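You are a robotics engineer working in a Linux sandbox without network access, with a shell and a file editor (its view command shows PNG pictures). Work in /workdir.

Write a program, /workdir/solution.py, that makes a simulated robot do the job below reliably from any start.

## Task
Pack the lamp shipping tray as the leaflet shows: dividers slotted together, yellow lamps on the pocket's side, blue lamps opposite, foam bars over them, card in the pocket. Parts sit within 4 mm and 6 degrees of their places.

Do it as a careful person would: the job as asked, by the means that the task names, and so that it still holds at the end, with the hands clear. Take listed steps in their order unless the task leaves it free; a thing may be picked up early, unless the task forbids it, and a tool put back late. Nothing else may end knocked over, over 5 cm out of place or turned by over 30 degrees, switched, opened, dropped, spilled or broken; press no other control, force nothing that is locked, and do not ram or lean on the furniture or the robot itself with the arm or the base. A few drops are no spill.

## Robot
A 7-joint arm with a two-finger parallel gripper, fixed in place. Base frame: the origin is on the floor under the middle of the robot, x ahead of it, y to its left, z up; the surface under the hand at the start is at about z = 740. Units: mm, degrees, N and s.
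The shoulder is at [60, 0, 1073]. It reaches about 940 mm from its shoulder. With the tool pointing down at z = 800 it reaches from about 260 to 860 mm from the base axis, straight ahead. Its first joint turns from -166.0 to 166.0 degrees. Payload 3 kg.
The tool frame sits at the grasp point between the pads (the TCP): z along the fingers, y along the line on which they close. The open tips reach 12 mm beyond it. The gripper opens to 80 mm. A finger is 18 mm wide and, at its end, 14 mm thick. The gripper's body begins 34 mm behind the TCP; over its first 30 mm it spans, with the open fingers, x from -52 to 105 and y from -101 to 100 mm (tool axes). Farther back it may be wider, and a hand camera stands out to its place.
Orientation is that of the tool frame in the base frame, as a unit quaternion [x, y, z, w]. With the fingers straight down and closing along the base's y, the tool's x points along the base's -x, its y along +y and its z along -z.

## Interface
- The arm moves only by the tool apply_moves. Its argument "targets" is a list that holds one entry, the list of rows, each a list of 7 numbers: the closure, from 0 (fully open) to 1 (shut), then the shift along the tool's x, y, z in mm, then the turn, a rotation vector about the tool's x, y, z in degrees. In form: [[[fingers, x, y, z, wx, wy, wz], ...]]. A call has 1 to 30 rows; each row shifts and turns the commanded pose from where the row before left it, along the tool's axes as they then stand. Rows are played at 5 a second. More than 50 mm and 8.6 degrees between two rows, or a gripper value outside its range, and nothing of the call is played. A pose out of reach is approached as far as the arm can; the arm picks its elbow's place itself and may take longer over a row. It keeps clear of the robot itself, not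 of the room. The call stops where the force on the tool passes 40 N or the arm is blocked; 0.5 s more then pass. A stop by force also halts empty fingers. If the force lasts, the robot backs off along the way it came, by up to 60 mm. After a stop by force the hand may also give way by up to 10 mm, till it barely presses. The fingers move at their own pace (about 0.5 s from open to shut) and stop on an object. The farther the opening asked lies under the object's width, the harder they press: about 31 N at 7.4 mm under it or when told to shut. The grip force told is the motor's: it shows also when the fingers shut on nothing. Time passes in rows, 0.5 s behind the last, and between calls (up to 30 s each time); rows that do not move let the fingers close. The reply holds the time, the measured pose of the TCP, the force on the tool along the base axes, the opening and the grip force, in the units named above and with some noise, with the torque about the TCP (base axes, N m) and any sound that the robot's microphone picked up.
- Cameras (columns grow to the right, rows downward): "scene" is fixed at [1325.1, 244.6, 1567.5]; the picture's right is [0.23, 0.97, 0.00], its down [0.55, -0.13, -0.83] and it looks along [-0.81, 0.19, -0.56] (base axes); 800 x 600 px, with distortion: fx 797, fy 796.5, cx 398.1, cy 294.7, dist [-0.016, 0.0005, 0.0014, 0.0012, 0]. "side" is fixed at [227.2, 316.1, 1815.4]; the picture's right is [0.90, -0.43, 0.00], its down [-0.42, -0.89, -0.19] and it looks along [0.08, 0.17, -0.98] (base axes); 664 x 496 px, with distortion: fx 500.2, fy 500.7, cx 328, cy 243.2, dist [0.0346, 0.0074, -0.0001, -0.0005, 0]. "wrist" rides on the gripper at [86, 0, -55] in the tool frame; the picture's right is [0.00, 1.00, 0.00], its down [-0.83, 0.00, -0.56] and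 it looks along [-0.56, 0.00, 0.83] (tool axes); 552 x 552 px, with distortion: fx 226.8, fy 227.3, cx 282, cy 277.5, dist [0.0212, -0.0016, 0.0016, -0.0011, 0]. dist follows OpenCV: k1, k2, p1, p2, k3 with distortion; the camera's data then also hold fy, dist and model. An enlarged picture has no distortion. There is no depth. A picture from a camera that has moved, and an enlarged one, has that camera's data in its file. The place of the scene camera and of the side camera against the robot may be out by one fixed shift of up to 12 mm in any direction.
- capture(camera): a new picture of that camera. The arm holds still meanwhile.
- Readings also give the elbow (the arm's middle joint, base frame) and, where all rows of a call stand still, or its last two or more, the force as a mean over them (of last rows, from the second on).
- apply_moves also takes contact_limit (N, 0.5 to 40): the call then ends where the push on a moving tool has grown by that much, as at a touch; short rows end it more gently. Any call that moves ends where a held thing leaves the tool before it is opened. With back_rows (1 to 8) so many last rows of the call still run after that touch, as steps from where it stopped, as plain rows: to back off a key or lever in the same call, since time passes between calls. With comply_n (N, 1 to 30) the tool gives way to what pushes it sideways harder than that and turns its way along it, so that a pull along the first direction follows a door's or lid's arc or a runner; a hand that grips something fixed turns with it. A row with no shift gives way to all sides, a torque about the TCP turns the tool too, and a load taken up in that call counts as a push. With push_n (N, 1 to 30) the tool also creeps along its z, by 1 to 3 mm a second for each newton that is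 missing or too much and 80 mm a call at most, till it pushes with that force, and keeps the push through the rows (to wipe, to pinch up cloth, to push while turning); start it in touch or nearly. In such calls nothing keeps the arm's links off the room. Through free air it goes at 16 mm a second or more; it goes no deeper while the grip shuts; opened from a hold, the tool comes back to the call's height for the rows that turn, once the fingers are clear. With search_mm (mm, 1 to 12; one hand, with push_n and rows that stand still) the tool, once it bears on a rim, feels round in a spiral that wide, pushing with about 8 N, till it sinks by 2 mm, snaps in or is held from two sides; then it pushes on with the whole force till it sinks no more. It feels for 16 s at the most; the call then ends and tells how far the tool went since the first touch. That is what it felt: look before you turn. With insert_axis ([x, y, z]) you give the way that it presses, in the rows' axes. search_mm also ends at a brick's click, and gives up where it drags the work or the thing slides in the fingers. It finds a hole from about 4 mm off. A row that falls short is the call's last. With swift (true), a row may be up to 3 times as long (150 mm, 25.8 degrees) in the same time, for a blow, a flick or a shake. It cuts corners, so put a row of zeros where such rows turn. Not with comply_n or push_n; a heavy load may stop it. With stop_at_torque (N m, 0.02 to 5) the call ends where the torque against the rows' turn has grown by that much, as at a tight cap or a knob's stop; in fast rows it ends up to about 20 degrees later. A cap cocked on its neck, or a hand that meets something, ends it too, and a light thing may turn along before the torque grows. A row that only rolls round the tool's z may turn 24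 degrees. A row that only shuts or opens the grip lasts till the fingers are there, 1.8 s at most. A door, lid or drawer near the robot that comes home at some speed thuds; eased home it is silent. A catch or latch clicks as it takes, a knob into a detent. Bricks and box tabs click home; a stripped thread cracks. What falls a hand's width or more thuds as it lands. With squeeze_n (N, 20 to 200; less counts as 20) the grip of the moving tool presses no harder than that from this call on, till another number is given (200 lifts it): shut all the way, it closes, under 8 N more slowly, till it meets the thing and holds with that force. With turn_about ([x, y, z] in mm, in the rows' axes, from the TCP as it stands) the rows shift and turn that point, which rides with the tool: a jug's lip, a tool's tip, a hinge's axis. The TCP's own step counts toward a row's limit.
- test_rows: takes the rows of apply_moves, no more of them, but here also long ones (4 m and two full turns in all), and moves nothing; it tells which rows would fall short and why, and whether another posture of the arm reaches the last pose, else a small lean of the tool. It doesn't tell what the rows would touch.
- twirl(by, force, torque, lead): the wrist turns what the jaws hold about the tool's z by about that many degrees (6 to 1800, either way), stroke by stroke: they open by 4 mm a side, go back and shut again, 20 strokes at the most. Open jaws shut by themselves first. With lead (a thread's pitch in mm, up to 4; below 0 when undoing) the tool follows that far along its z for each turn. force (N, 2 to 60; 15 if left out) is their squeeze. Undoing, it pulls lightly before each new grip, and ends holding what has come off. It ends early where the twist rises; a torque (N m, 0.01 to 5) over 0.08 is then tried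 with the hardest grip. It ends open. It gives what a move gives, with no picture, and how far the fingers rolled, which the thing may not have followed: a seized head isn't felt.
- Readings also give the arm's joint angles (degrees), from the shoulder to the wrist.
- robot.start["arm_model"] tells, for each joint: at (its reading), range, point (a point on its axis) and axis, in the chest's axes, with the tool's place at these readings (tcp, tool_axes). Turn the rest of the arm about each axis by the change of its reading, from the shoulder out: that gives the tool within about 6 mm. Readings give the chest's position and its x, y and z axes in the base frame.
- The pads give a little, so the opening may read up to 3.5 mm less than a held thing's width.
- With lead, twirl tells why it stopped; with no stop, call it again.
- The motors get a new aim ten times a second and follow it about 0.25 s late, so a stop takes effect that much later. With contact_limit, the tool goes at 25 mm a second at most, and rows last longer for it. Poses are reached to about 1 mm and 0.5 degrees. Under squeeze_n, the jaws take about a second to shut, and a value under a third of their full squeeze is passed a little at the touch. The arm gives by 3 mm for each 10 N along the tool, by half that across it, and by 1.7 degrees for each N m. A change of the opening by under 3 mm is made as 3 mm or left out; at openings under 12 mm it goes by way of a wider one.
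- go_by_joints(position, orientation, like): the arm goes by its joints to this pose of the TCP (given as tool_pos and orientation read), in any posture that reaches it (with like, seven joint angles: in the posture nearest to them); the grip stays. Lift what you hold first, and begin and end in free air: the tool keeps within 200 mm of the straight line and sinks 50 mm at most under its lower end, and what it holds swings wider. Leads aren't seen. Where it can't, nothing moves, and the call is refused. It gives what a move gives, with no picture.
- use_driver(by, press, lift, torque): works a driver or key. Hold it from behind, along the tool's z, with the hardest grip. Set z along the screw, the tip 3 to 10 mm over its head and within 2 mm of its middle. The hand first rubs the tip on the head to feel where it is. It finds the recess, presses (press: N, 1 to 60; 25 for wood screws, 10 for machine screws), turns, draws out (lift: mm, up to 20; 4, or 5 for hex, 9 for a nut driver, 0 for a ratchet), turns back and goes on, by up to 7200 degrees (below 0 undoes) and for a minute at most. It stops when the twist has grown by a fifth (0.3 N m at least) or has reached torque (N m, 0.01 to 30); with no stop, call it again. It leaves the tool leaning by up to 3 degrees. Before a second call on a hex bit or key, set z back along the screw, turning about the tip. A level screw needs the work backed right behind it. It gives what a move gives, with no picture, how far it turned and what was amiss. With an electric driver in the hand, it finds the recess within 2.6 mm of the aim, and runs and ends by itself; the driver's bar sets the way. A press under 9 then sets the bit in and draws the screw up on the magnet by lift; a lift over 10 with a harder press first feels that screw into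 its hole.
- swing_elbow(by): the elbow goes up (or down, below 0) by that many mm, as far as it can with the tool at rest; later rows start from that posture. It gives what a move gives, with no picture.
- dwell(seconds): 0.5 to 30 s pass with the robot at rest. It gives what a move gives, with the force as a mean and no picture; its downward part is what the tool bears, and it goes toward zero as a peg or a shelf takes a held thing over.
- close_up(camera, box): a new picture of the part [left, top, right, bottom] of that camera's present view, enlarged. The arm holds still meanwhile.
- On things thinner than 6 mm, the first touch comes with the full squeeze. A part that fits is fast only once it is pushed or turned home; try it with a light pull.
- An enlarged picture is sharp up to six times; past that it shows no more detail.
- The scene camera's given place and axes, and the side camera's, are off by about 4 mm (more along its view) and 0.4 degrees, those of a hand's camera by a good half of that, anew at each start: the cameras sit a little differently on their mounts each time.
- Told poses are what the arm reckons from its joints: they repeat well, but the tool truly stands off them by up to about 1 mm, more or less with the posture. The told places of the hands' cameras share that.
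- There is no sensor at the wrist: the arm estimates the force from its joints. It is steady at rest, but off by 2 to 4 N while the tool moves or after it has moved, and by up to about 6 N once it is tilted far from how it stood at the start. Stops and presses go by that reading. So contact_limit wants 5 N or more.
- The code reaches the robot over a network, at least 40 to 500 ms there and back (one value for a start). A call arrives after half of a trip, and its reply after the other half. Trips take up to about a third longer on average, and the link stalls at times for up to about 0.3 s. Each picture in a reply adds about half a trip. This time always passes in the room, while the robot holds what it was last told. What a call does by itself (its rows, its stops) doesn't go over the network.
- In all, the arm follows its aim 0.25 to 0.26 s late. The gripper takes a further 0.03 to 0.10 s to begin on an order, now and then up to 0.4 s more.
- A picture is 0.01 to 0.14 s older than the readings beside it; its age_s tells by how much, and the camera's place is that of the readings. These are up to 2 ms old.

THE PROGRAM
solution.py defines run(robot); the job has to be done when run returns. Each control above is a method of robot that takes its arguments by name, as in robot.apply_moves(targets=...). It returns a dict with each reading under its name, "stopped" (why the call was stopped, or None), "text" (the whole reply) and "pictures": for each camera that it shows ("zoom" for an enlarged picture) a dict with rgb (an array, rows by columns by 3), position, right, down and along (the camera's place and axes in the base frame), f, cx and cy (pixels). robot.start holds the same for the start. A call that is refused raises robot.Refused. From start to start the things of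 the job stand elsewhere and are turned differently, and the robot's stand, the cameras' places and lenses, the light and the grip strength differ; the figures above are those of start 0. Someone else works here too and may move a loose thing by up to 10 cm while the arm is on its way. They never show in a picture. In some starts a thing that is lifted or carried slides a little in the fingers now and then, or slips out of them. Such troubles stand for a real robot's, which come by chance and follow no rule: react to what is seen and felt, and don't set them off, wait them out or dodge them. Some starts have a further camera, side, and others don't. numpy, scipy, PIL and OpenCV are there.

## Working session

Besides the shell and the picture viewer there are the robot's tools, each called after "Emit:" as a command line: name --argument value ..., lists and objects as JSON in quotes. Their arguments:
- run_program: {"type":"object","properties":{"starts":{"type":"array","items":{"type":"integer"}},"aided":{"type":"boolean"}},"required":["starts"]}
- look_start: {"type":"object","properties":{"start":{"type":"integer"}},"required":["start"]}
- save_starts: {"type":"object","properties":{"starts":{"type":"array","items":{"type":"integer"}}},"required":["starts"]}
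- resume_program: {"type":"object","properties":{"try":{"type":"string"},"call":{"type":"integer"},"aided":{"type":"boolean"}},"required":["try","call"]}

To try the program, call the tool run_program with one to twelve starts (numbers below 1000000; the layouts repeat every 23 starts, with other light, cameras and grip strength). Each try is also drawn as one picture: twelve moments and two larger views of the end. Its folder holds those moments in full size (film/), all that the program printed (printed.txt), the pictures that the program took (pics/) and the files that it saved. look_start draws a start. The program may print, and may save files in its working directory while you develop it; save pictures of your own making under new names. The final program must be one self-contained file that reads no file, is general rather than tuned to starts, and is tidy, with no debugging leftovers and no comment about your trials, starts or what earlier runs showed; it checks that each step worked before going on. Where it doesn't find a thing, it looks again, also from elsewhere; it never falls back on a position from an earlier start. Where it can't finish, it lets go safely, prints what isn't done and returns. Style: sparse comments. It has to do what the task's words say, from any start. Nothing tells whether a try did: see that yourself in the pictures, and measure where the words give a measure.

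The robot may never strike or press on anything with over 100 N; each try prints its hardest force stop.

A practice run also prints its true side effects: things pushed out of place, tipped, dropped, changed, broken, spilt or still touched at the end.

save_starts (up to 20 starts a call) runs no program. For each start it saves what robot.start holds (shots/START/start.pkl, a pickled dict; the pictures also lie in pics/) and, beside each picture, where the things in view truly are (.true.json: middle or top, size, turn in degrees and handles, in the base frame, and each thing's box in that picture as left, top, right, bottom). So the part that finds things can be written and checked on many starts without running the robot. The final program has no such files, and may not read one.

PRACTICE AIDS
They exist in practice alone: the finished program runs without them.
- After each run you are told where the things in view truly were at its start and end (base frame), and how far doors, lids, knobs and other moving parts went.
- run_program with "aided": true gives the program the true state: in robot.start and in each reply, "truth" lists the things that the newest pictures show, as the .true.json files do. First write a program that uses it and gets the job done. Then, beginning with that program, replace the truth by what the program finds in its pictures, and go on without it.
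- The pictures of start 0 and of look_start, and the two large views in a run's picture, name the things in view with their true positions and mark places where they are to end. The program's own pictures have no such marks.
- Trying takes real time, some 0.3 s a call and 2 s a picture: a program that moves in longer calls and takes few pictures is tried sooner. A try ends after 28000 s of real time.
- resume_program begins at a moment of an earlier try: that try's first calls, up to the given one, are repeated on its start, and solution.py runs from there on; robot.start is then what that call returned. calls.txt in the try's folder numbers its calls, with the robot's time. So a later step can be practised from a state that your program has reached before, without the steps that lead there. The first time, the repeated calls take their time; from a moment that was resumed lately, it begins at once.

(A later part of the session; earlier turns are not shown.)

```bash
cd /workdir && cat src/c_plan.py
```

```text
# ---------------------------------------------------------------- room for the hand

def box_points(low, high, step=6.):
    grid = lattice(*[span(a, b, step) for a, b in zip(low, high)])
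    return grid[(np.isclose(grid, low) | np.isclose(grid, high)).any(axis=1)]


def ring(radius, z, n=16):
    a = np.arange(n) * 2 * np.pi / n
    return np.stack([radius * np.cos(a), radius * np.sin(a), np.full(n, z)], axis=1)


def skin(kind):
    if kind in LAMPS:
        return np.vstack([ring(16, z) for z in span(-57, 46, 8)] + [ring(13, 52), ring(6, 57)])
    half = np.array(SIZE[kind]) / 2
    return box_points(-half, half)


SKINS = {kind: skin(kind) for kind in SIZE}
TRAY_SKIN = np.vstack([box_points((-118.5, y0, 4), (118.5, y1, RIM))
                       for y0, y1 in ((-76.5, -65.8), (65.8, 76.5))]
                      + [box_points((x0, -66, 4), (x1, 66, RIM))
                         for x0, x1 in ((-118.5, -107.8), (107.8, 118.5))]
                      + [box_points((-92, -86, 20), (-18, -77, 63))]
                      + [box_points((x - 18, y - 14, 0), (x + 18, y + 14, 16))
                         for x in (-115, 115) for y in (-76, 76)])
WRIST_BOX = np.array([[[-50.] * 3, [50.] * 3]])
ROBOT_STAND = box_points((-200, -120, 690), (165, 220, 745), 20)


def hand_boxes(width):
    boxes = [((-22, -101, -64), (22, 101, -34)), ((-32, -101, -126), (32, 101, -54)),
             ((-52, -20, -92), (0, 20, -41)), ((0, -18, -110), (114, 18, -44)),
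             ((-50, -50, -262), (50, 50, -126))]
    h = width / 2
    for x, thick, z0, z1 in ((9, 14, -7, 12), (10, 19, -16, -7), (11, 26, -34, -16)):
        boxes += [((-x, h, z0), (x, h + thick, z1)), ((-x, -h - thick, z0), (x, -h, z1))]
    return np.array(boxes, float)


def box_corners(boxes):
    return np.vstack([lattice(*box.T) for box in boxes])


def own_box(kind):
    return np.array([[-.5], [.5]]) * SIZE[kind]


def gap(points, T, boxes, far=16.):
    """The least distance from the points to the boxes at pose T; below 0 inside them."""
    bounds = put(T, lattice(*zip(boxes.min(axis=(0, 1)) - far, boxes.max(axis=(0, 1)) + far)))
    for k in (2, 0, 1):
        points = points[(points[:, k] > bounds[:, k].min()) & (points[:, k] < bounds[:, k].max())]
    q = put(inv(T), points)
    d = np.maximum(boxes[:, 0] - q[:, None], q[:, None] - boxes[:, 1])
    inside = np.minimum(d.max(axis=2), 0)
    return float((np.linalg.norm(np.maximum(d, 0), axis=2) + inside).min(initial=far))


class Thing:
    def __init__(self, kind, T, views=()):
        self.kind, self.T, self.views = kind, T, list(views)

    @property
    def tilt(self):
        return angle(self.T[:3, 2], Z)

    def points(self):
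        return put(self.T, SKINS[self.kind])


class Bench:
    """What is known of the bench. Its frame lies under the tray, with -y towards the robot."""

    def __init__(self, T):
        self.T = self.tray = T
        self.things = []
        self.stand = self.rack = None
        self.fixtures, self.clutter = [], np.zeros((0, 3))
        self.failed_grasps = []
        self.front = -500

    @property
    def top(self):
        return self.T[2, 3]

    def places(self, kind):
        yaw = 90 if kind == 'short divider' else 0
        return [self.tray @ shift(*p) @ turn(Z, yaw) for p in PLACES[kind]]

    def sits(self, thing, place, within=3.5, degrees=5.):
        along = angle(thing.T[:3, 0], place[:3, 0]) if thing.kind not in LAMPS else 0
        return (distance(thing.T, place) < within and thing.tilt < degrees
                and min(along, 180 - along) < degrees)

    def vacant(self, kind):
        return [place for place in self.places(kind)
                if not any(t.kind == kind and self.sits(t, place) for t in self.things)]

    def loose(self, kind):
        return [t for t in self.things
                if t.kind == kind and not any(self.sits(t, place) for place in self.places(kind))]

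    def over_tray(self, thing):
        return (abs(put(inv(self.tray), thing.points())[:, :2]) < TRAY_INNER).all(axis=1).any()

    def solids(self, but=None):
        return [*self.fixtures, put(self.tray, TRAY_SKIN), *(t.points() for t in self.things if t is not but)]

    def obstacles(self, but=None):
        edge = put(self.T, lattice(span(-600, 700, 8), [self.front], (0, -15, -30)))
        return np.vstack([*self.solids(but), self.clutter, edge, ROBOT_STAND])

    def above_top(self, points):
        """How far the points keep from the bench top, over it or in front of it."""
        q = put(inv(self.T), points)
        return float(np.maximum(q[:, 2], self.front - q[:, 1]).min())


class Room:
    """Judges poses of the hand against everything but the thing that it is to take."""

    def __init__(self, bench, thing=None):
        self.bench, self.points = bench, bench.obstacles(thing)

    def gap(self, T, boxes):
        return min(gap(self.points, T, group) for group in (boxes[:5], boxes[5:]))

    def clearance(self, T, width):
        boxes = hand_boxes(width)
        tips = self.bench.above_top(put(T, box_corners(boxes[5:7]))) + 8
        return min(self.gap(T, boxes), tips if tips > 8 else -1,
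                   self.bench.above_top(put(T, box_corners(boxes[:5]))))

    def wrist_room(self, q):
        links = [q['wrist'] - back * q['forearm'] for back in (0, 90)]
        return min(min(gap(self.points, shift(*p), WRIST_BOX) for p in links), self.bench.above_top(links) - 65)

    def price(self, T, width):
        """What speaks against a pose of the hand; infinite if it cannot be taken."""
        q = posture(T)
        if q is None or posture(raised(T, 110)) is None:
            return np.inf
        room = min(self.clearance(T, width), self.wrist_room(q))
        if room < 1.5:
            return np.inf
        failures = sum(distance(T, F) < 10 and np.allclose(T[:3, :3], F[:3, :3], atol=.15)
                       for F in self.bench.failed_grasps)
        return (50 * failures + .4 * max(0, 12 - room) ** 2 + max(0, q['stretch'] - 690, (430 - q['stretch']) / 4)
                + .3 * max(0, abs(q['roll'] + 45) - 115) + .2 * max(0, abs(q['twist']) - 70) + 2 * max(0, 7 - q['bend']))

    def route(self, start, goal, width, load=None):
        """Poses that lead up, across and down again, or None."""
        def lowest(T):
            points = put(T, box_corners(hand_boxes(width)))
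            if load:
                points = np.vstack([points, put(T @ inv(load[1]), corners(SIZE[load[0]]))])
            return points[:, 2].min()

        def free(poses):
            last = None
            for T in poses:
                q, room = posture(T), self.gap(T, hand_boxes(width))
                if load:
                    room = min(room, gap(self.points, T @ inv(load[1]), own_box(load[0])[None]))
                if room < 8 or q is None or self.wrist_room(q) < 0:
                    return False
                if last and max(abs(q[joint] - last[joint]) for joint in ('roll', 'twist')) > 35:
                    return False
                last = q
            return True

        hubs = [put(self.bench.T, (x, y, 0)) for x, y in ((0, -170), (-200, -100), (200, -170))]
        detours = [None, *itertools.product(hubs, (.5, 0, 1))]
        for extra, detour in itertools.product((0, 50, 110, 170), detours):
            height = self.bench.top + CRUISE + extra
            stops = [raised(T, max(0, height - lowest(T))) for T in (start, goal)]
            if detour:
                direct = [stops[0], *blend(*stops)]
                middle = direct[round(detour[1] * (len(direct) - 1))].copy()
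                middle[:2, 3] = detour[0][:2]
                stops.insert(1, middle)
            if free(T for P, Q in zip(stops, stops[1:]) for T in blend(P, Q, 25)):
                stops = [start, *stops, goal]
                return [T for P, Q in zip(stops, stops[1:]) if not np.allclose(P, Q, atol=.01)
                        for T in blend(P, Q, ease=True)]
        return None


# ---------------------------------------------------------------- ways to hold the parts

CRUISE = 145


class Hold:
    """The tool's pose in a part's frame and the openings for it. Short: how much sooner the tips may touch down."""

    def __init__(self, G, width, spare, cost, final=True, shut=0., short=0., slides=False):
        self.G, self.width, self.cost, self.final = G, width, cost, final
        self.shut, self.short, self.slides = shut, short, slides
        self.approach, self.release = width + 2 * spare, width + (4 if shut else 7)


def holds(kind):
    length, thick, height = SIZE[kind]
    found = []
    if kind in LAMPS:
        leans = (0, 12, 22, 32, -15, -30, *np.outer((1, -1), (42, 55, 68, 80, 90, 110, 130, 150)).ravel(), 180)
        for lean, (z, dislike), spare in itertools.product(leans, ((32, 0), (38, 18), (5, 12), (-43, 30)), (12, 6, 3.5)):
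            G = shift(z=z) @ fingers_down(0, lean)
            if gap(SKINS[kind], G, hand_boxes(0)[:5]) > 4:
                final = abs(lean) < 45 and z > 30
                found.append(Hold(G, 32 if z > 0 else 24, spare, .6 * min(abs(lean), 60) + 12 - spare + dislike, final))
    elif kind == 'foam bar':
        for x, lean in itertools.product((0, 54, -54), (0, 12, -12, 24, -24, 36, -36, 45, -45)):
            grip = shift(x, 0, height / 2 - 3 + max(0, abs(lean) - 12) / 8)
            cost = .3 * abs(x) + .6 * abs(lean)
            found.append(Hold(grip @ fingers_down(0, lean), thick, 7, cost, abs(lean) < 30, shut=29))
            found.append(Hold(grip @ fingers_down(90, lean), 20, 6, cost, False, shut=9))
    else:
        offsets = {'long divider': (0, 27, 40, 68, 81), 'short divider': (19, 30, 44, 52),
                   'card': (0, 10, 19)}[kind]
        for x, side, lean in itertools.product(offsets, (1, -1), (0, 12, 24, -12, 36, -24, -36)):
            G = shift(side * x, 0, height / 2 - 3) @ fingers_down(0, lean)
            found.append(Hold(G, thick, 8, .3 * x + .6 * abs(lean)))
    return found


HOLDS = {kind: sorted(holds(kind), key=lambda hold: hold.cost) for kind in SIZE}


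def lies_flat(thing):
    return thing.kind in PLATES and abs(thing.T[2, 1]) > .8


def pinches(thing):
    """Holds across the height of a divider that lies about flat, with the fingertips down on the bench."""
    if thing.kind == 'card' or not lies_flat(thing):
        return []
    slope = np.degrees(np.arcsin(thing.T[2, 2]))
    roll = slope - np.clip(.72 * slope, -6, 6)
    sin, cos = abs(np.sin(np.radians(roll))), np.cos(np.radians(roll))
    end, width, found = SIZE[thing.kind][0] / 2 - 5, 50 * cos + 4 * sin, []
    for x, half, spare in itertools.product(span(-end, end, 4.5), (0, 180), (7, 4)):
        G = shift(x) @ turn(X, roll) @ shift(y=7.5 - 25 * sin) @ turn(X, 90) @ turn(Z, half)
        found.append(Hold(G, width, spare, (x / 22) ** 2 + 7 - spare, False, width - 8, 7 + 40 * sin))
    return found


def presses(thing):
    """Holds in which the fingertips bear from above on a lying part, to slide it. Wide apart, they also turn it."""
    kind, T = thing.kind, thing.T
    if kind in LAMPS and abs(T[2, 2]) < .25:
        ways = [((0, 0, z), heading(T[:3, 2]) + a, 12) for z in (5, 25, -10) for a in (90, 270)]
    elif kind == 'foam bar' and T[2, 2] > .95:
        ways = [(p, heading(T[:3, 0]) + a, 0) for p in lattice(GROOVES, (0, 12, -12), [0]) for a in (90, 270)]
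    elif kind in PLATES and abs(T[2, 1]) > .95:
        ways = []
        for a in range(0, 360, 45):
            across = min(np.divide(SIZE[kind][::2], abs(put(turn(Z, a), Y)[:2]) + 1e-6))
            ways += [((0, 0, 0), heading(T[:3, 0]) + a, width) for width in (min(60, across - 22), 12)]
    else:
        return []
    found = []
    for (p, azimuth, width), lean in itertools.product(ways, (0,) if kind in LAMPS else (0, 14, -14)):
        tips = shift(*put(T, p) + min(SIZE[kind]) / 2 * Z) @ fingers_down(azimuth, lean)
        G = inv(T) @ tips @ shift(9 * np.sign(lean), 0, -12)
        found.append(Hold(G, width, 0, 5 * abs(lean) + (60 - width) / 2, False, slides=True))
    return sorted(found, key=lambda hold: hold.cost)


def twins(kind, T):
    """The poses in which a part looks the same as at T."""
    return [T @ turn(Z, a) for a in range(0, 360, 15 if kind in LAMPS else 180)]


def nearest_twin(kind, T, like):
    if kind in LAMPS:
        return pose(T[:3, 3], swung(like, like[:3, 2], T[:3, 2])[:3, :3])
    return max(twins(kind, T), key=lambda twin: twin[:3, 0] @ like[:3, 0])


def apart(kind, A, B):
    """How far a part's corners move between two poses."""
    points = corners(SIZE[kind])
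    return float(np.linalg.norm(put(nearest_twin(kind, A, B), points) - put(B, points), axis=1).max())


def cheapest(room, poses, hold, width, near):
    """The best of the part's poses for the hand, and its price."""
    tools = [raised(T @ hold.G, hold.short) for T in poses]
    effort = [np.linalg.norm(rotvec((inv(near) @ T)[:3, :3])) / 40 + 25 * abs(T[2, 1]) if T[2, 2] < .15 else np.inf
              for T in tools]
    best = (np.inf, None)
    for k in np.argsort(effort):
        if effort[k] < best[0]:
            price = effort[k] + room.price(tools[k], width)
            if price < best[0]:
                best = (price, poses[k])
    return best


class Plan:
    """A part, how to hold it, and the poses in which it is taken and put down."""

    def __init__(self, cost=np.inf, thing=None, hold=None, source=None, target=None, final=False):
        self.cost, self.thing, self.hold, self.final = cost, thing, hold, final
        self.source, self.target = source, target

    def __bool__(self):
        return self.thing is not None

    @property
    def above(self):
        return raised(self.target, 85 if self.thing.kind in LAMPS else 62)


def plan_pick(room, thing, hold, near):
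    cost, source = cheapest(room, twins(thing.kind, thing.T), hold, hold.approach, near)
    return Plan(hold.cost + cost, thing, hold, source)


def plan_put(room, pick, targets, final):
    thing, hold = pick.thing, pick.hold
    targets = [T for target in targets for T in twins(thing.kind, target)]
    cost, target = cheapest(room, targets, hold, hold.release, pick.source @ hold.G)
    return Plan(pick.cost + cost, thing, hold, pick.source, target, final)


def plan_packing(bench, thing, near, under=np.inf):
    """The best way to bring a part straight into a vacant place."""
    room, best = Room(bench, thing), Plan(under)
    targets = [raised(T, DROP.get(thing.kind, 0)) for T in bench.vacant(thing.kind)]
    for hold in HOLDS[thing.kind]:
        if hold.final and hold.cost < best.cost:
            pick = plan_pick(room, thing, hold, near)
            if pick.cost < best.cost:
                best = min(best, plan_put(room, pick, targets, True), key=lambda plan: plan.cost)
    return best


def thinned(poses):
    kept = []
    for T in poses:
        if all(distance(T, K) > 45 or not np.allclose(T[:3, :3], K[:3, :3]) for K in kept):
            kept.append(T)
            yield T


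def free_spots(bench, thing, lying):
    """Where a part can be put down, nearest first. A lying plate juts over the front edge."""
    _, thick, height = SIZE[thing.kind]
    grid = functools.partial(lattice, np.arange(-420, 420, 20))
    if lying and thing.kind in PLATES:
        spots = [shift(x, bench.front + 16, thick / 2) @ turn(Z, yaw) @ turn(X, 90)
                 for x, yaw in grid((-70, -45, -25, 25, 45, 70))]
    elif lying:
        spots = [shift(x, y, thick / 2) @ turn(Z, yaw) @ turn(Y, 90)
                 for x, y, yaw in grid(np.arange(bench.front + 75, 140, 30), range(0, 360, 45))]
    else:
        spots = [shift(x, y, height / 2) @ turn(Z, yaw) for x, y, yaw in grid(
            np.arange(bench.front + 15, 140, 20), (0,) if thing.kind in LAMPS else (0, 90))]
        spots = [T for T in spots if put(T, corners(SIZE[thing.kind]))[:, 1].min() > bench.front + 8]
    others = bench.obstacles(thing)
    others = others[others[:, 2] > bench.top + 1]
    spots = sorted((bench.T @ T for T in spots), key=lambda T: distance(T, thing.T))
    inside = [(bench.tray, TRAY_OUTER), (bench.rack, RACK_HALF)]
    free = (T for T in spots if gap(others, T, own_box(thing.kind)[None], 30) > (25 if lying else 12)
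            and not any(all(abs(put(inv(F), T[:3, 3])[:2]) < half) for F, half in inside))
    return itertools.islice(thinned(free), 120)


def packing_cost(bench, thing, spot, near):
    """What it would cost to pack a part from another spot."""
    real, thing.T = thing.T, spot
    plan = plan_packing(bench, thing, near, 135)
    thing.T = real
    return plan.cost if plan else np.inf


def plan_regrasp(bench, thing, near):
    """A move to a free spot from which the part can then be packed."""
    room, picks = Room(bench, thing), {}
    for hold in HOLDS[thing.kind] + pinches(thing):
        pick = plan_pick(room, thing, hold, near)
        if pick.cost < picks.get(hold.G.tobytes(), Plan()).cost:
            picks[hold.G.tobytes()] = pick
    picks = sorted(picks.values(), key=lambda pick: pick.cost)[:16]

    def plans(lying):
        for spot in free_spots(bench, thing, lying) if picks else ():
            plan = min((plan_put(room, pick, [spot], False) for pick in picks), key=lambda plan: plan.cost)
            if np.isfinite(plan.cost):
                plan.cost += packing_cost(bench, thing, spot, near) + distance(spot, thing.T) / 30
                if np.isfinite(plan.cost):
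                    yield plan

    for lying in (False, True)[:1 + (thing.kind != 'foam bar')]:
        if found := list(itertools.islice(plans(lying), 8)):
            return min(found, key=lambda plan: plan.cost)
    return Plan()


def plan_slide(bench, thing, near):
    """A slide under the fingertips: of a plate to the front edge if it can be, else into the open."""
    kind, start, room = thing.kind, thing.T, Room(bench, thing)
    holds = [hold for hold in presses(thing) if np.isfinite(room.price(raised(start @ hold.G, 1), hold.width))]
    others = room.points[room.points[:, 2] > thing.points()[:, 2].min() + 3]

    def openness(T):
        return gap(others, T, own_box(kind)[None], 70)

    def way_to(target):
        least, best = min(8, openness(start) - 2.5), Plan()
        for hold in holds:
            way = [raised(T, 1) for T in blend(start @ hold.G, target @ hold.G, 12)]
            cost = hold.cost + len(way) / 2 + angle(start[:3, 0], target[:3, 0]) / 4
            if cost < best.cost and all(openness(T @ inv(hold.G)) > least for T in way):
                cost += max(room.price(T, hold.width) for T in way)
                if cost < best.cost:
                    best = Plan(cost, thing, hold, start, target)
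        return best

    def at_edge():
        for spot in free_spots(bench, thing, True) if kind in PLATES else ():
            if packing_cost(bench, thing, spot, near) < 110:
                same_side = max(twins(kind, spot), key=lambda T: T[2, 1] * start[2, 1])
                yield raised(same_side, start[2, 3] - spot[2, 3])

    def in_the_open():
        headings = np.add.outer((0, 180), (0, 4, -4, 8, -8)).ravel() if kind in LAMPS else range(0, 360, 15)
        spots = [moved(start, d * put(turn(Z, heading(start[:3, 2]) + a), X))
                 for d in range(40, 260, 30) for a in headings]
        better = min(60, openness(start) + 10)
        spots = [T for T in spots if put(inv(bench.T), T[:3, 3])[1] > bench.front + 60 and openness(T) > better]
        return sorted(spots, key=lambda T: distance(T, start) / 20 - openness(T))

    for targets, count in ((at_edge, 8), (in_the_open, 1)) if holds else ():
        if found := list(itertools.islice(filter(None, map(way_to, targets())), count)):
            return min(found, key=lambda plan: plan.cost)
    return Plan()
```

```bash
cd /workdir && cat src/g_job.py
```

```text
# ---------------------------------------------------------------- the job

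LOOKOUTS = ((-110, 60), (-330, 60), (-330, -170), (-110, -170), (110, -170), (330, -170), (230, 10))
FURTHER_LOOKOUTS = ((460, 60), (460, -170), (250, -90), (80, 120), (0, -70), (-160, -20), (-290, -100),
                    (-260, 130), (-520, 60), (-520, -170))
BENCH_TOP = 740.
TRIES_PER_PART = 9
TRAY_VIEWS = ((0, 25), (330, -20), (270, 0), (225, -20), (180, 25))
NUDGES = ((0, 0), (2.5, 0), (-2.5, 0), (0, 2), (0, -2), (4.5, 0), (-4.5, 0))


def surroundings(kind, T, margin):
    return put(T, corners(np.add(SIZE[kind], 2 * margin)))


def way_out(grasp):
    """The direction in which the open hand leaves a part: as steeply up as the fingers allow."""
    closing = grasp[:3, 1]
    return unit(Z - closing[2] * closing) if abs(closing[2]) < .8 else -grasp[:3, 2]


class Job:
    def __init__(self, robot):
        self.robot, self.arm = robot, Arm(robot)
        self.camera = HandCamera(self.arm)
        self.bench = None
        self.lookouts, self.aside, self.first_views = {}, 0, []
        self.held = None

    # ------------------------------------------------------------ getting about

    def travel(self, goal, load=None):
        poses = Room(self.bench).route(self.arm.T, goal, max(self.arm.width, 80 * (1 - self.arm.closure)), load)
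        if poses is None:
            raise Trouble('no free way')
        stopped = self.arm.follow(poses)
        if stopped:
            raise Trouble(stopped)
        self.arm.lift_elbow()

    def lookout(self, x, y, height):
        B, room = self.bench.T, Room(self.bench)
        eye = put(B, (x + self.aside, y, height))
        for back in range(0, 400, 20):
            T = self.camera.tool_pose(eye - back * unit((eye - SHOULDER) * [1, 1, 0]), heading(B[:3, 0]) + 270, 10)
            if posture(T) and room.clearance(T, 0) > 15:
                break
        return T

    def overview(self, spots=LOOKOUTS, height=380):
        """Pictures of the whole bench from above."""
        self.arm.closure = 1.
        if spots not in self.lookouts:
            self.lookouts[spots] = [self.lookout(x, y, height) for x, y in spots]
        views = []
        for T in self.lookouts[spots]:
            self.travel(T)
            self.arm.settle(T)
            tag('wide' if spots is LOOKOUTS else 'further')  #D
            views.append(self.camera.take())
        return views

    # ------------------------------------------------------------ looking

    def sight_tray(self):
        """The tray as a fixed camera sees it; the arm moves aside if it hides the tray."""
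        pictures = self.robot.start['pictures']
        for swing in (-40, 80, -40, None):
            for name in ('scene', 'side'):
                found = name in pictures and find_tray(View(pictures[name], Camera()), BENCH_TOP)
                if found and found.edges > .5 and found.colour > .4:
                    return found.T
            if swing is not None:
                self.arm.move(shift(*SHOULDER) @ turn(Z, swing) @ shift(*-SHOULDER) @ self.arm.T)
                pictures = {name: self.robot.capture(camera=name)['pictures'][name] for name in pictures}
        raise Trouble('no tray in sight')

    def leaflets(self, views):
        """The sheets that lean behind the tray and behind the neighbouring places."""
        turns, sheets = np.array([turn(Z, a) for a in range(-24, 25, 4)]), []
        for x in (0, -700, 700):
            points = lattice(span(x - 250, x + 250, 12), span(110, 280, 12), [0])
            found = find_fixture('leaflet', views, self.bench.T, points, turns, 12)
            dbg('leaflet', rel(self.bench.T, found.T).round(), 'e%.2f c%.2f' % (found.edges, found.colour))  #D
            if found.edges > .3 and found.colour > .35:
                sheets.append(put(found.T @ LEAFLET_LEAN, box_points((-212, 0, -2), (212, 299, 2), 8)))
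            elif x == 0:
                raise Trouble('no leaflet in sight')
        return sheets

    def holder(self, kind, views):
        points = area_points(8)
        found = find_fixture(kind, views, self.bench.T, points[(abs(points[:, :2]) > (150, 110)).any(axis=1)], yaws(90), 8)
        dbg(kind, rel(self.bench.T, found.T).round(), 'e%.2f c%.2f' % (found.edges, found.colour))  #D
        if found.edges < .25:
            raise Trouble(f'no {kind} in sight')
        return found.T

    def measure_tray(self, wide):
        """Looks at the tray from all sides, which also tells how the hand camera sits."""
        B, views = self.bench.T, []
        for azimuth, lean in TRAY_VIEWS:
            azimuth += heading(B[:3, 0])
            sight = (fingers_down(azimuth, lean) @ turn(Y, -20))[:3, 2]
            T = self.camera.tool_pose(put(B, (0, 0, RIM)) - 230 * sight, azimuth, lean)
            if np.isfinite(Room(self.bench).price(T, 0)):
                self.travel(T)
                tag('cal')  #D
                views.append(self.camera.take(put(B, corners((250, 175, 0)) + (0, 0, RIM))))
        T, misfit = calibrate(wide + views, B)
        dbg('calibrated', len(views), rel(true_T(), T), self.camera.mount, misfit)  #D
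        if len(views) < 3 or misfit > 1.2:
            raise Trouble('the tray could not be measured')
        return T, max((T, T @ turn(Z, 180)), key=lambda F: judge('pocket', views, F, .7).score)

    def explore(self):
        if self.bench:
            self.lookouts, self.aside = {}, RANDOM.uniform(-60, 60)
        self.bench = bench = Bench(self.sight_tray())
        views = self.overview()
        self.camera.learn_grey(views, put(bench.T, lattice(span(-400, 400, 10), span(-250, 130, 10), [0])))
        bench.T = bench.tray = fit('tray', views, bench.T, on_bench(10, 1.5), slacks=(8, 4, 1.5)).T
        bench.fixtures = self.leaflets(views)
        bench.T, bench.tray = self.measure_tray(views)
        bench.front = find_front(views, bench.T)
        bench.stand, bench.rack = self.holder('stand', views), self.holder('rack', views)
        bench.fixtures += [put(bench.stand, box_points((-84.5, -70, 0), (84.5, 70, 6))),
                           put(bench.stand, box_points((-82, -26, 0), (82, 26, 30))),
                           put(bench.rack, box_points((-58, -118, 0), (58, 118, 34)))]
        self.take_stock(views)
        self.first_views = views

    def missing(self, kind):
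        return len(PLACES[kind]) - sum(thing.kind == kind for thing in self.bench.things)

    def unexplained(self, kind, views):
        bench = self.bench
        known = [(SHAPES[t.kind].colour, t.points()) for t in bench.things if t.kind == kind]
        known += [('wood', put(bench.tray, corners((240, 156, RIM)) + RIM / 2 * Z)),
                  ('wood', put(bench.stand, corners((170, 141, 6)) + 3 * Z))]
        return [view.without(known) for view in views]

    def enlist(self, kind, fits, least):
        for f, near in sorted(fits, key=lambda pair: -pair[0].score):
            if f.edges > least and self.missing(kind) and not claimed(kind, f.T, self.bench):
                self.bench.things.append(Thing(kind, f.T, near[:3]))

    def find(self, kind, views, earlier=()):
        """Finds the parts of a kind: first those that rest level, then any that have tumbled."""
        bench, rest = self.bench, self.unexplained(kind, views)
        poses = resting_guesses(kind, rest, bench)
        fits = candidates(kind, views, bench, best_guesses(kind, rest, poses, self.missing(kind) + 4, 25))
        self.enlist(kind, fits, .45)
        if kind == 'short divider' and earlier and self.missing(kind):
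            views = list(map(View.since, views, earlier))
        for _ in range(self.missing(kind)):
            rest = self.unexplained(kind, views)
            if kind in LAMPS:
                poses = tumbled_lamps(kind, rest, bench.T)
            else:
                rest = list(map(View.since, rest, earlier)) or rest
                poses = tumbled_boards(kind, straight_edges(rest, bench.T))
                poses = np.concatenate([poses, resting_guesses(kind, rest, bench)])
            poses = poses[(poses @ np.c_[.9 * corners(SIZE[kind]), np.ones(8)].T)[:, 2].min(axis=1) > bench.top - 10]
            fits += candidates(kind, views, bench, best_guesses(kind, rest, poses, 10))
            self.enlist(kind, fits, .45)
            if not self.missing(kind):
                break
        self.enlist(kind, fits, .38)

    def take_stock(self, views):
        """Finds every part that is not in its place yet."""
        bench = self.bench
        loose = [thing for kind in PLACES for thing in bench.loose(kind)]
        bench.things = [thing for thing in bench.things if thing not in loose]
        for kind in filter(self.missing, PLACES):
            self.find(kind, views, self.first_views)
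        bench.clutter = map_clutter(views, bench)
        if any(map(self.missing, PLACES)):
            report(self)  #D
            further = self.overview(FURTHER_LOOKOUTS, 320)
            for kind in filter(self.missing, PLACES):
                self.find(kind, further)
            bench.clutter = map_clutter(views, bench)
        report(self)  #D

    def nearby(self, kind, view, T, but=None):
        """Fits of such a part where the view shows one resting near T."""
        poses = resting_guesses(kind, [view], self.bench)
        poses = poses[np.linalg.norm(poses[:, :3, 3] - T[:3, 3], axis=1) < 120]
        return [f for f, _ in candidates(kind, [view], self.bench, best_guesses(kind, [view], poses, 3, 25))
                if f.edges > .4 and not claimed(kind, f.T, self.bench, but)]

    def look_again(self, thing, view):
        """Corrects a part's pose from a new view; tells whether it is still about where it was."""
        kind, bench = thing.kind, self.bench
        stays = refine(kind, [view] + thing.views[:2], thing.T, bench)
        here = judge(kind, [view], stays.T)
        dbg('   look', 'e%.2f c%.2f' % (here.edges, here.colour), 'shift', rel(thing.T, stays.T)[:3], err(kind, stays.T))  #D
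        if kind == 'foam bar' or here.edges < .4:
            for f in self.nearby(kind, view, thing.T, thing):
                if f.score > here.score + .04 and apart(kind, f.T, stays.T) > 5:
                    dbg('   MOVED by', rel(thing.T, f.T), err(kind, f.T))  #D
                    thing.T, thing.views = f.T, [view]
                    return False
        if here.edges < .3:
            raise Trouble(f'the {kind} is not where it was')
        close = apart(kind, stays.T, thing.T) < 8
        thing.T = stays.T
        thing.views.insert(0, view)
        return close

    # ------------------------------------------------------------ handling

    def choose(self, kind):
        bench, near, best = self.bench, self.arm.T, Plan()
        things = list(filter(bench.over_tray, bench.loose(kind))) or bench.loose(kind)
        if not things:
            raise Trouble(f'no {kind} in sight')
        for thing in things:
            best = plan_packing(bench, thing, near, under=best.cost) or best
        if best.cost > 110:
            for thing in things:
                plan = plan_regrasp(bench, thing, near)
                if plan.cost + 40 < best.cost:
                    best = plan
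        for thing in things:
            best = best or plan_slide(bench, thing, near)
        if not best:
            raise Trouble(f'no {kind} within reach')
        return best

    def approach(self, plan):
        """Brings the open hand close to the part; tells whether the part is still there."""
        arm, thing, hold = self.arm, plan.thing, plan.hold
        grasp = plan.source @ hold.G
        out = way_out(grasp)
        near = next(d for d in range(8, 200, 3) if gap(thing.points(), moved(grasp, d * out), hand_boxes(0)[5:7]) > 8)
        arm.closure = 1 - hold.approach / 80
        self.travel(moved(grasp, (near + 50) * out))
        for step in range(2):
            tag(('pre ', 'low ')[step] + thing.kind)  #D
            if not self.look_again(thing, self.camera.take(surroundings(thing.kind, thing.T, 12) if step else None)):
                if step:
                    arm.move(moved(arm.T, 50 * out))
                return False
            plan.source = nearest_twin(thing.kind, thing.T, plan.source)
            arm.settle(moved(plan.source @ hold.G, near * out))
        return True

    def holding(self, hold):
        least = hold.shut - 3 if hold.shut else max(.7, hold.width - 4)
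        return least < self.arm.width < hold.width + 2.5 and self.arm.squeeze > 5

    def pick(self, plan):
        """Takes the part off the bench; gives the tool's pose in the part's frame."""
        arm, thing, hold = self.arm, plan.thing, plan.hold
        grasp = plan.source @ hold.G
        out = way_out(grasp)
        if not Room(self.bench, thing).route(grasp, plan.above @ hold.G, hold.width, (thing.kind, hold.G)):
            arm.move(moved(arm.T, 40 * out))
            raise Trouble(f'no free way for the {thing.kind}')
        touched = arm.feel(grasp, 8, 3)
        if distance(arm.T, grasp) > max(3, hold.short):
            arm.move(moved(arm.T, 60 * out))
            raise Trouble(f'something is in the way at the {thing.kind}')
        if touched and not hold.short:
            arm.move(moved(arm.T, out))
        off = put(inv(grasp), arm.T[:3, 3])
        arm.grip(hold.shut)
        dbg('   gripped', arm.width, arm.squeeze, 'off', off, 'touched' * touched, np.round(arm.joints))  #D
        if not self.holding(hold):
            arm.grip(hold.approach)
            arm.move(moved(arm.T, 60 * out))
            raise Trouble(f'the fingers missed the {thing.kind}')
        self.bench.things.remove(thing)
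        self.held = plan
        plan.G = hold.G @ shift(off[0], 0, off[2])
        arm.feel(raised(arm.T, 10), 15)
        return plan.G

    def check_hold(self, plan, G):
        """Measures how the part sits in the fingers now."""
        kind, tool = plan.thing.kind, self.arm.T
        if not self.holding(plan.hold):
            raise Trouble(f'the {kind} slipped out')
        if kind not in LAMPS:
            dbg('   in hand', err(kind, tool @ inv(G)))  #D
            return G
        T = tool @ inv(G)
        tag('hand ' + kind)  #D
        view = self.camera.take(surroundings(kind, T, 10))
        before, now = judge(kind, [view], T), fit(kind, [view], T, (2, 0, 4, 0, 2, 0), tool)
        dbg('   in hand e%.2f -> %.2f' % (before.edges, now.edges), rel(T, now.T), 'was', err(kind, T), 'now', err(kind, now.T))  #D
        if now.edges > max(.4, before.edges + .04):
            return inv(now.T) @ tool
        return G

    def lower(self, plan, G):
        """Feels the held part down into its place or onto the bench."""
        arm, kind = self.arm, plan.thing.kind
        seat = raised(plan.target, -DROP.get(kind, 0)) if plan.final else plan.target
        room = Room(self.bench)
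        end = next((d for d in range(-3, 19, 2)
                    if room.clearance(raised(seat, d + plan.hold.short) @ G, plan.hold.release) > 1.5), 18)
        if not plan.final:
            arm.settle(raised(seat, 45) @ G)
            arm.feel(raised(seat, max(end, -1.5)) @ G, 7, 2.5)
            return seat
        slack = {'foam bar': 36, 'card': 24}.get(kind, 12)
        for x, y in NUDGES:
            aim = seat @ shift(x, y)
            if kind == 'card':
                aside = -3.4 * self.bench.tray[:3, 1]
                arm.settle(moved(raised(aim, ENTRY[kind]), aside) @ G)
                arm.feel(moved(raised(aim, 45), aside) @ G)
                arm.feel(raised(aim, 43) @ G)
            else:
                arm.settle(raised(aim, ENTRY[kind]) @ G)
            touched = arm.feel(raised(aim, end) @ G, 8, 3)
            height = (arm.T @ inv(G))[2, 3] - seat[2, 3]
            dbg('   down', (x, y), 'aim', end, 'touched' * touched, 'height %.1f' % height, arm.force, arm.width)  #D
            if not self.holding(plan.hold):
                raise Trouble(f'the {kind} slipped out')
            if height < max(slack, end + 2):
                return seat
            arm.move(raised(aim, ENTRY[kind]) @ G)
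        raise Trouble(f'the {kind} does not go in')

    def let_go(self, plan):
        arm = self.arm
        arm.grip(plan.hold.release)
        self.held = None
        out = way_out(arm.T)
        arm.feel(moved(arm.T, 22 * out), 10)
        arm.move(moved(arm.T, 55 * out))

    def confirm(self, plan, T):
        """Looks whether the part lies as it should."""
        kind, bench = plan.thing.kind, self.bench
        tag('post ' + kind)  #D
        view = self.camera.take(surroundings(kind, T, 60 if plan.hold.slides else 25))
        fits = [refine(kind, [view], T @ shift(x), bench) for x in ((0, -54, 54) if kind == 'foam bar' else (0,))]
        found = max(fits + (self.nearby(kind, view, T) if plan.hold.slides else []), key=lambda f: f.score)
        if plan.final and distance(found.T, T) < 40:
            seated = fit(kind, [view], T, on_bench(1, .7), slacks=(1, .3), doubt=.01)
            dbg('   seated e%.2f c%.2f' % (seated.edges, seated.colour), rel(T, seated.T))  #D
            if kind in PLATES or seated.edges > found.edges - .08:
                found = seated
        dbg('   rests e%.2f c%.2f' % (found.edges, found.colour), rel(T, found.T), err(kind, found.T), 'true', err(kind, T))  #D
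        if found.edges < .25:
            raise Trouble(f'the {kind} is not where it was put')
        bench.things.append(Thing(kind, found.T, [] if plan.final else [view]))

    def slide(self, plan):
        """Presses the fingertips on the part and draws it over the bench."""
        arm, G = self.arm, plan.hold.G
        start = plan.source @ G
        arm.feel(raised(start, -3), 6, 2)
        rise = arm.T[2, 3] - start[2, 3]
        stuck = rise > 6 or arm.follow(blend(arm.T, raised(plan.target @ G, rise), 10, 5), push_n=8)
        dbg('   slid', stuck, 'rise %.1f' % rise, arm.force, rel(self.bench.T, arm.T))  #D
        arm.move(raised(arm.T, 70))
        if stuck:
            raise Trouble(f'the {plan.thing.kind} does not slide')
        self.bench.things.remove(plan.thing)

    def advance(self, kind):
        """Moves one part of this kind into the tray, or to where it can be taken better."""
        plan = self.choose(kind)
        dbg(kind, 'packs' if plan.final else 'STAGE' + ' SLIDE' * plan.hold.slides, 'cost %.0f' % plan.cost, 'G', plan.hold.G[:3, 3], rotvec((plan.hold.G @ FINGERS_DOWN)[:3, :3]).round(), 'from', rel(self.bench.T, plan.source).round(), 'to', rel(self.bench.T, plan.target).round(), calls())  #D
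        try:
            if not self.approach(plan):
                return
            if plan.hold.slides:
                self.slide(plan)
                return self.confirm(plan, plan.target)
            G = self.pick(plan)
        except Trouble:
            self.bench.failed_grasps.append(plan.source @ plan.hold.G)
            raise
        self.travel(plan.above @ G, (kind, G))
        seat = self.lower(plan, self.check_hold(plan, G))
        self.let_go(plan)
        self.confirm(plan, seat)

    def free_hand(self):
        """Puts back whatever is still held, or else sets it down where it is."""
        plan = self.held
        if plan and self.holding(plan.hold):
            plan.target, plan.final = plan.source, False
            try:
                self.travel(plan.above @ plan.G, (plan.thing.kind, plan.G))
                self.lower(plan, plan.G)
            except Trouble:
                self.arm.feel(raised(self.arm.T, self.bench.top + 15 - self.arm.T[2, 3]))
            self.let_go(plan)
        self.held = None
        self.arm.feel(raised(self.arm.T, 25), 12)

    def undone(self):
        """The kind of each part that is still to be packed, in the leaflet's order."""
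        return [kind for kind in PLACES for _ in (self.bench.vacant(kind) if self.bench else PLACES[kind])]

    def run(self):
        tries, upset = collections.Counter(), False
        while (undone := self.undone()) and tries[len(undone)] < TRIES_PER_PART:
            tries[len(undone)] += 1
            try:
                if not self.first_views:
                    self.explore()
                elif upset:
                    self.take_stock(self.overview())
                upset = False
                if undone := self.undone():
                    self.advance(undone[0])
            except (Trouble, self.robot.Refused) as trouble:
                print('Looking again:', trouble)
                dbg(calls())  #D
                upset = True
                self.free_hand()
        self.arm.move(raised(self.arm.T, 100))


def run(robot):
    robot = spy(robot)  #D
    job = Job(robot)
    job.run()
    undone = collections.Counter(job.undone())
    print('Not packed: ' + ', '.join(f'{n} x {kind}' for kind, n in undone.items()) if undone else 'The tray is packed.')
    finish(job)  #D
```

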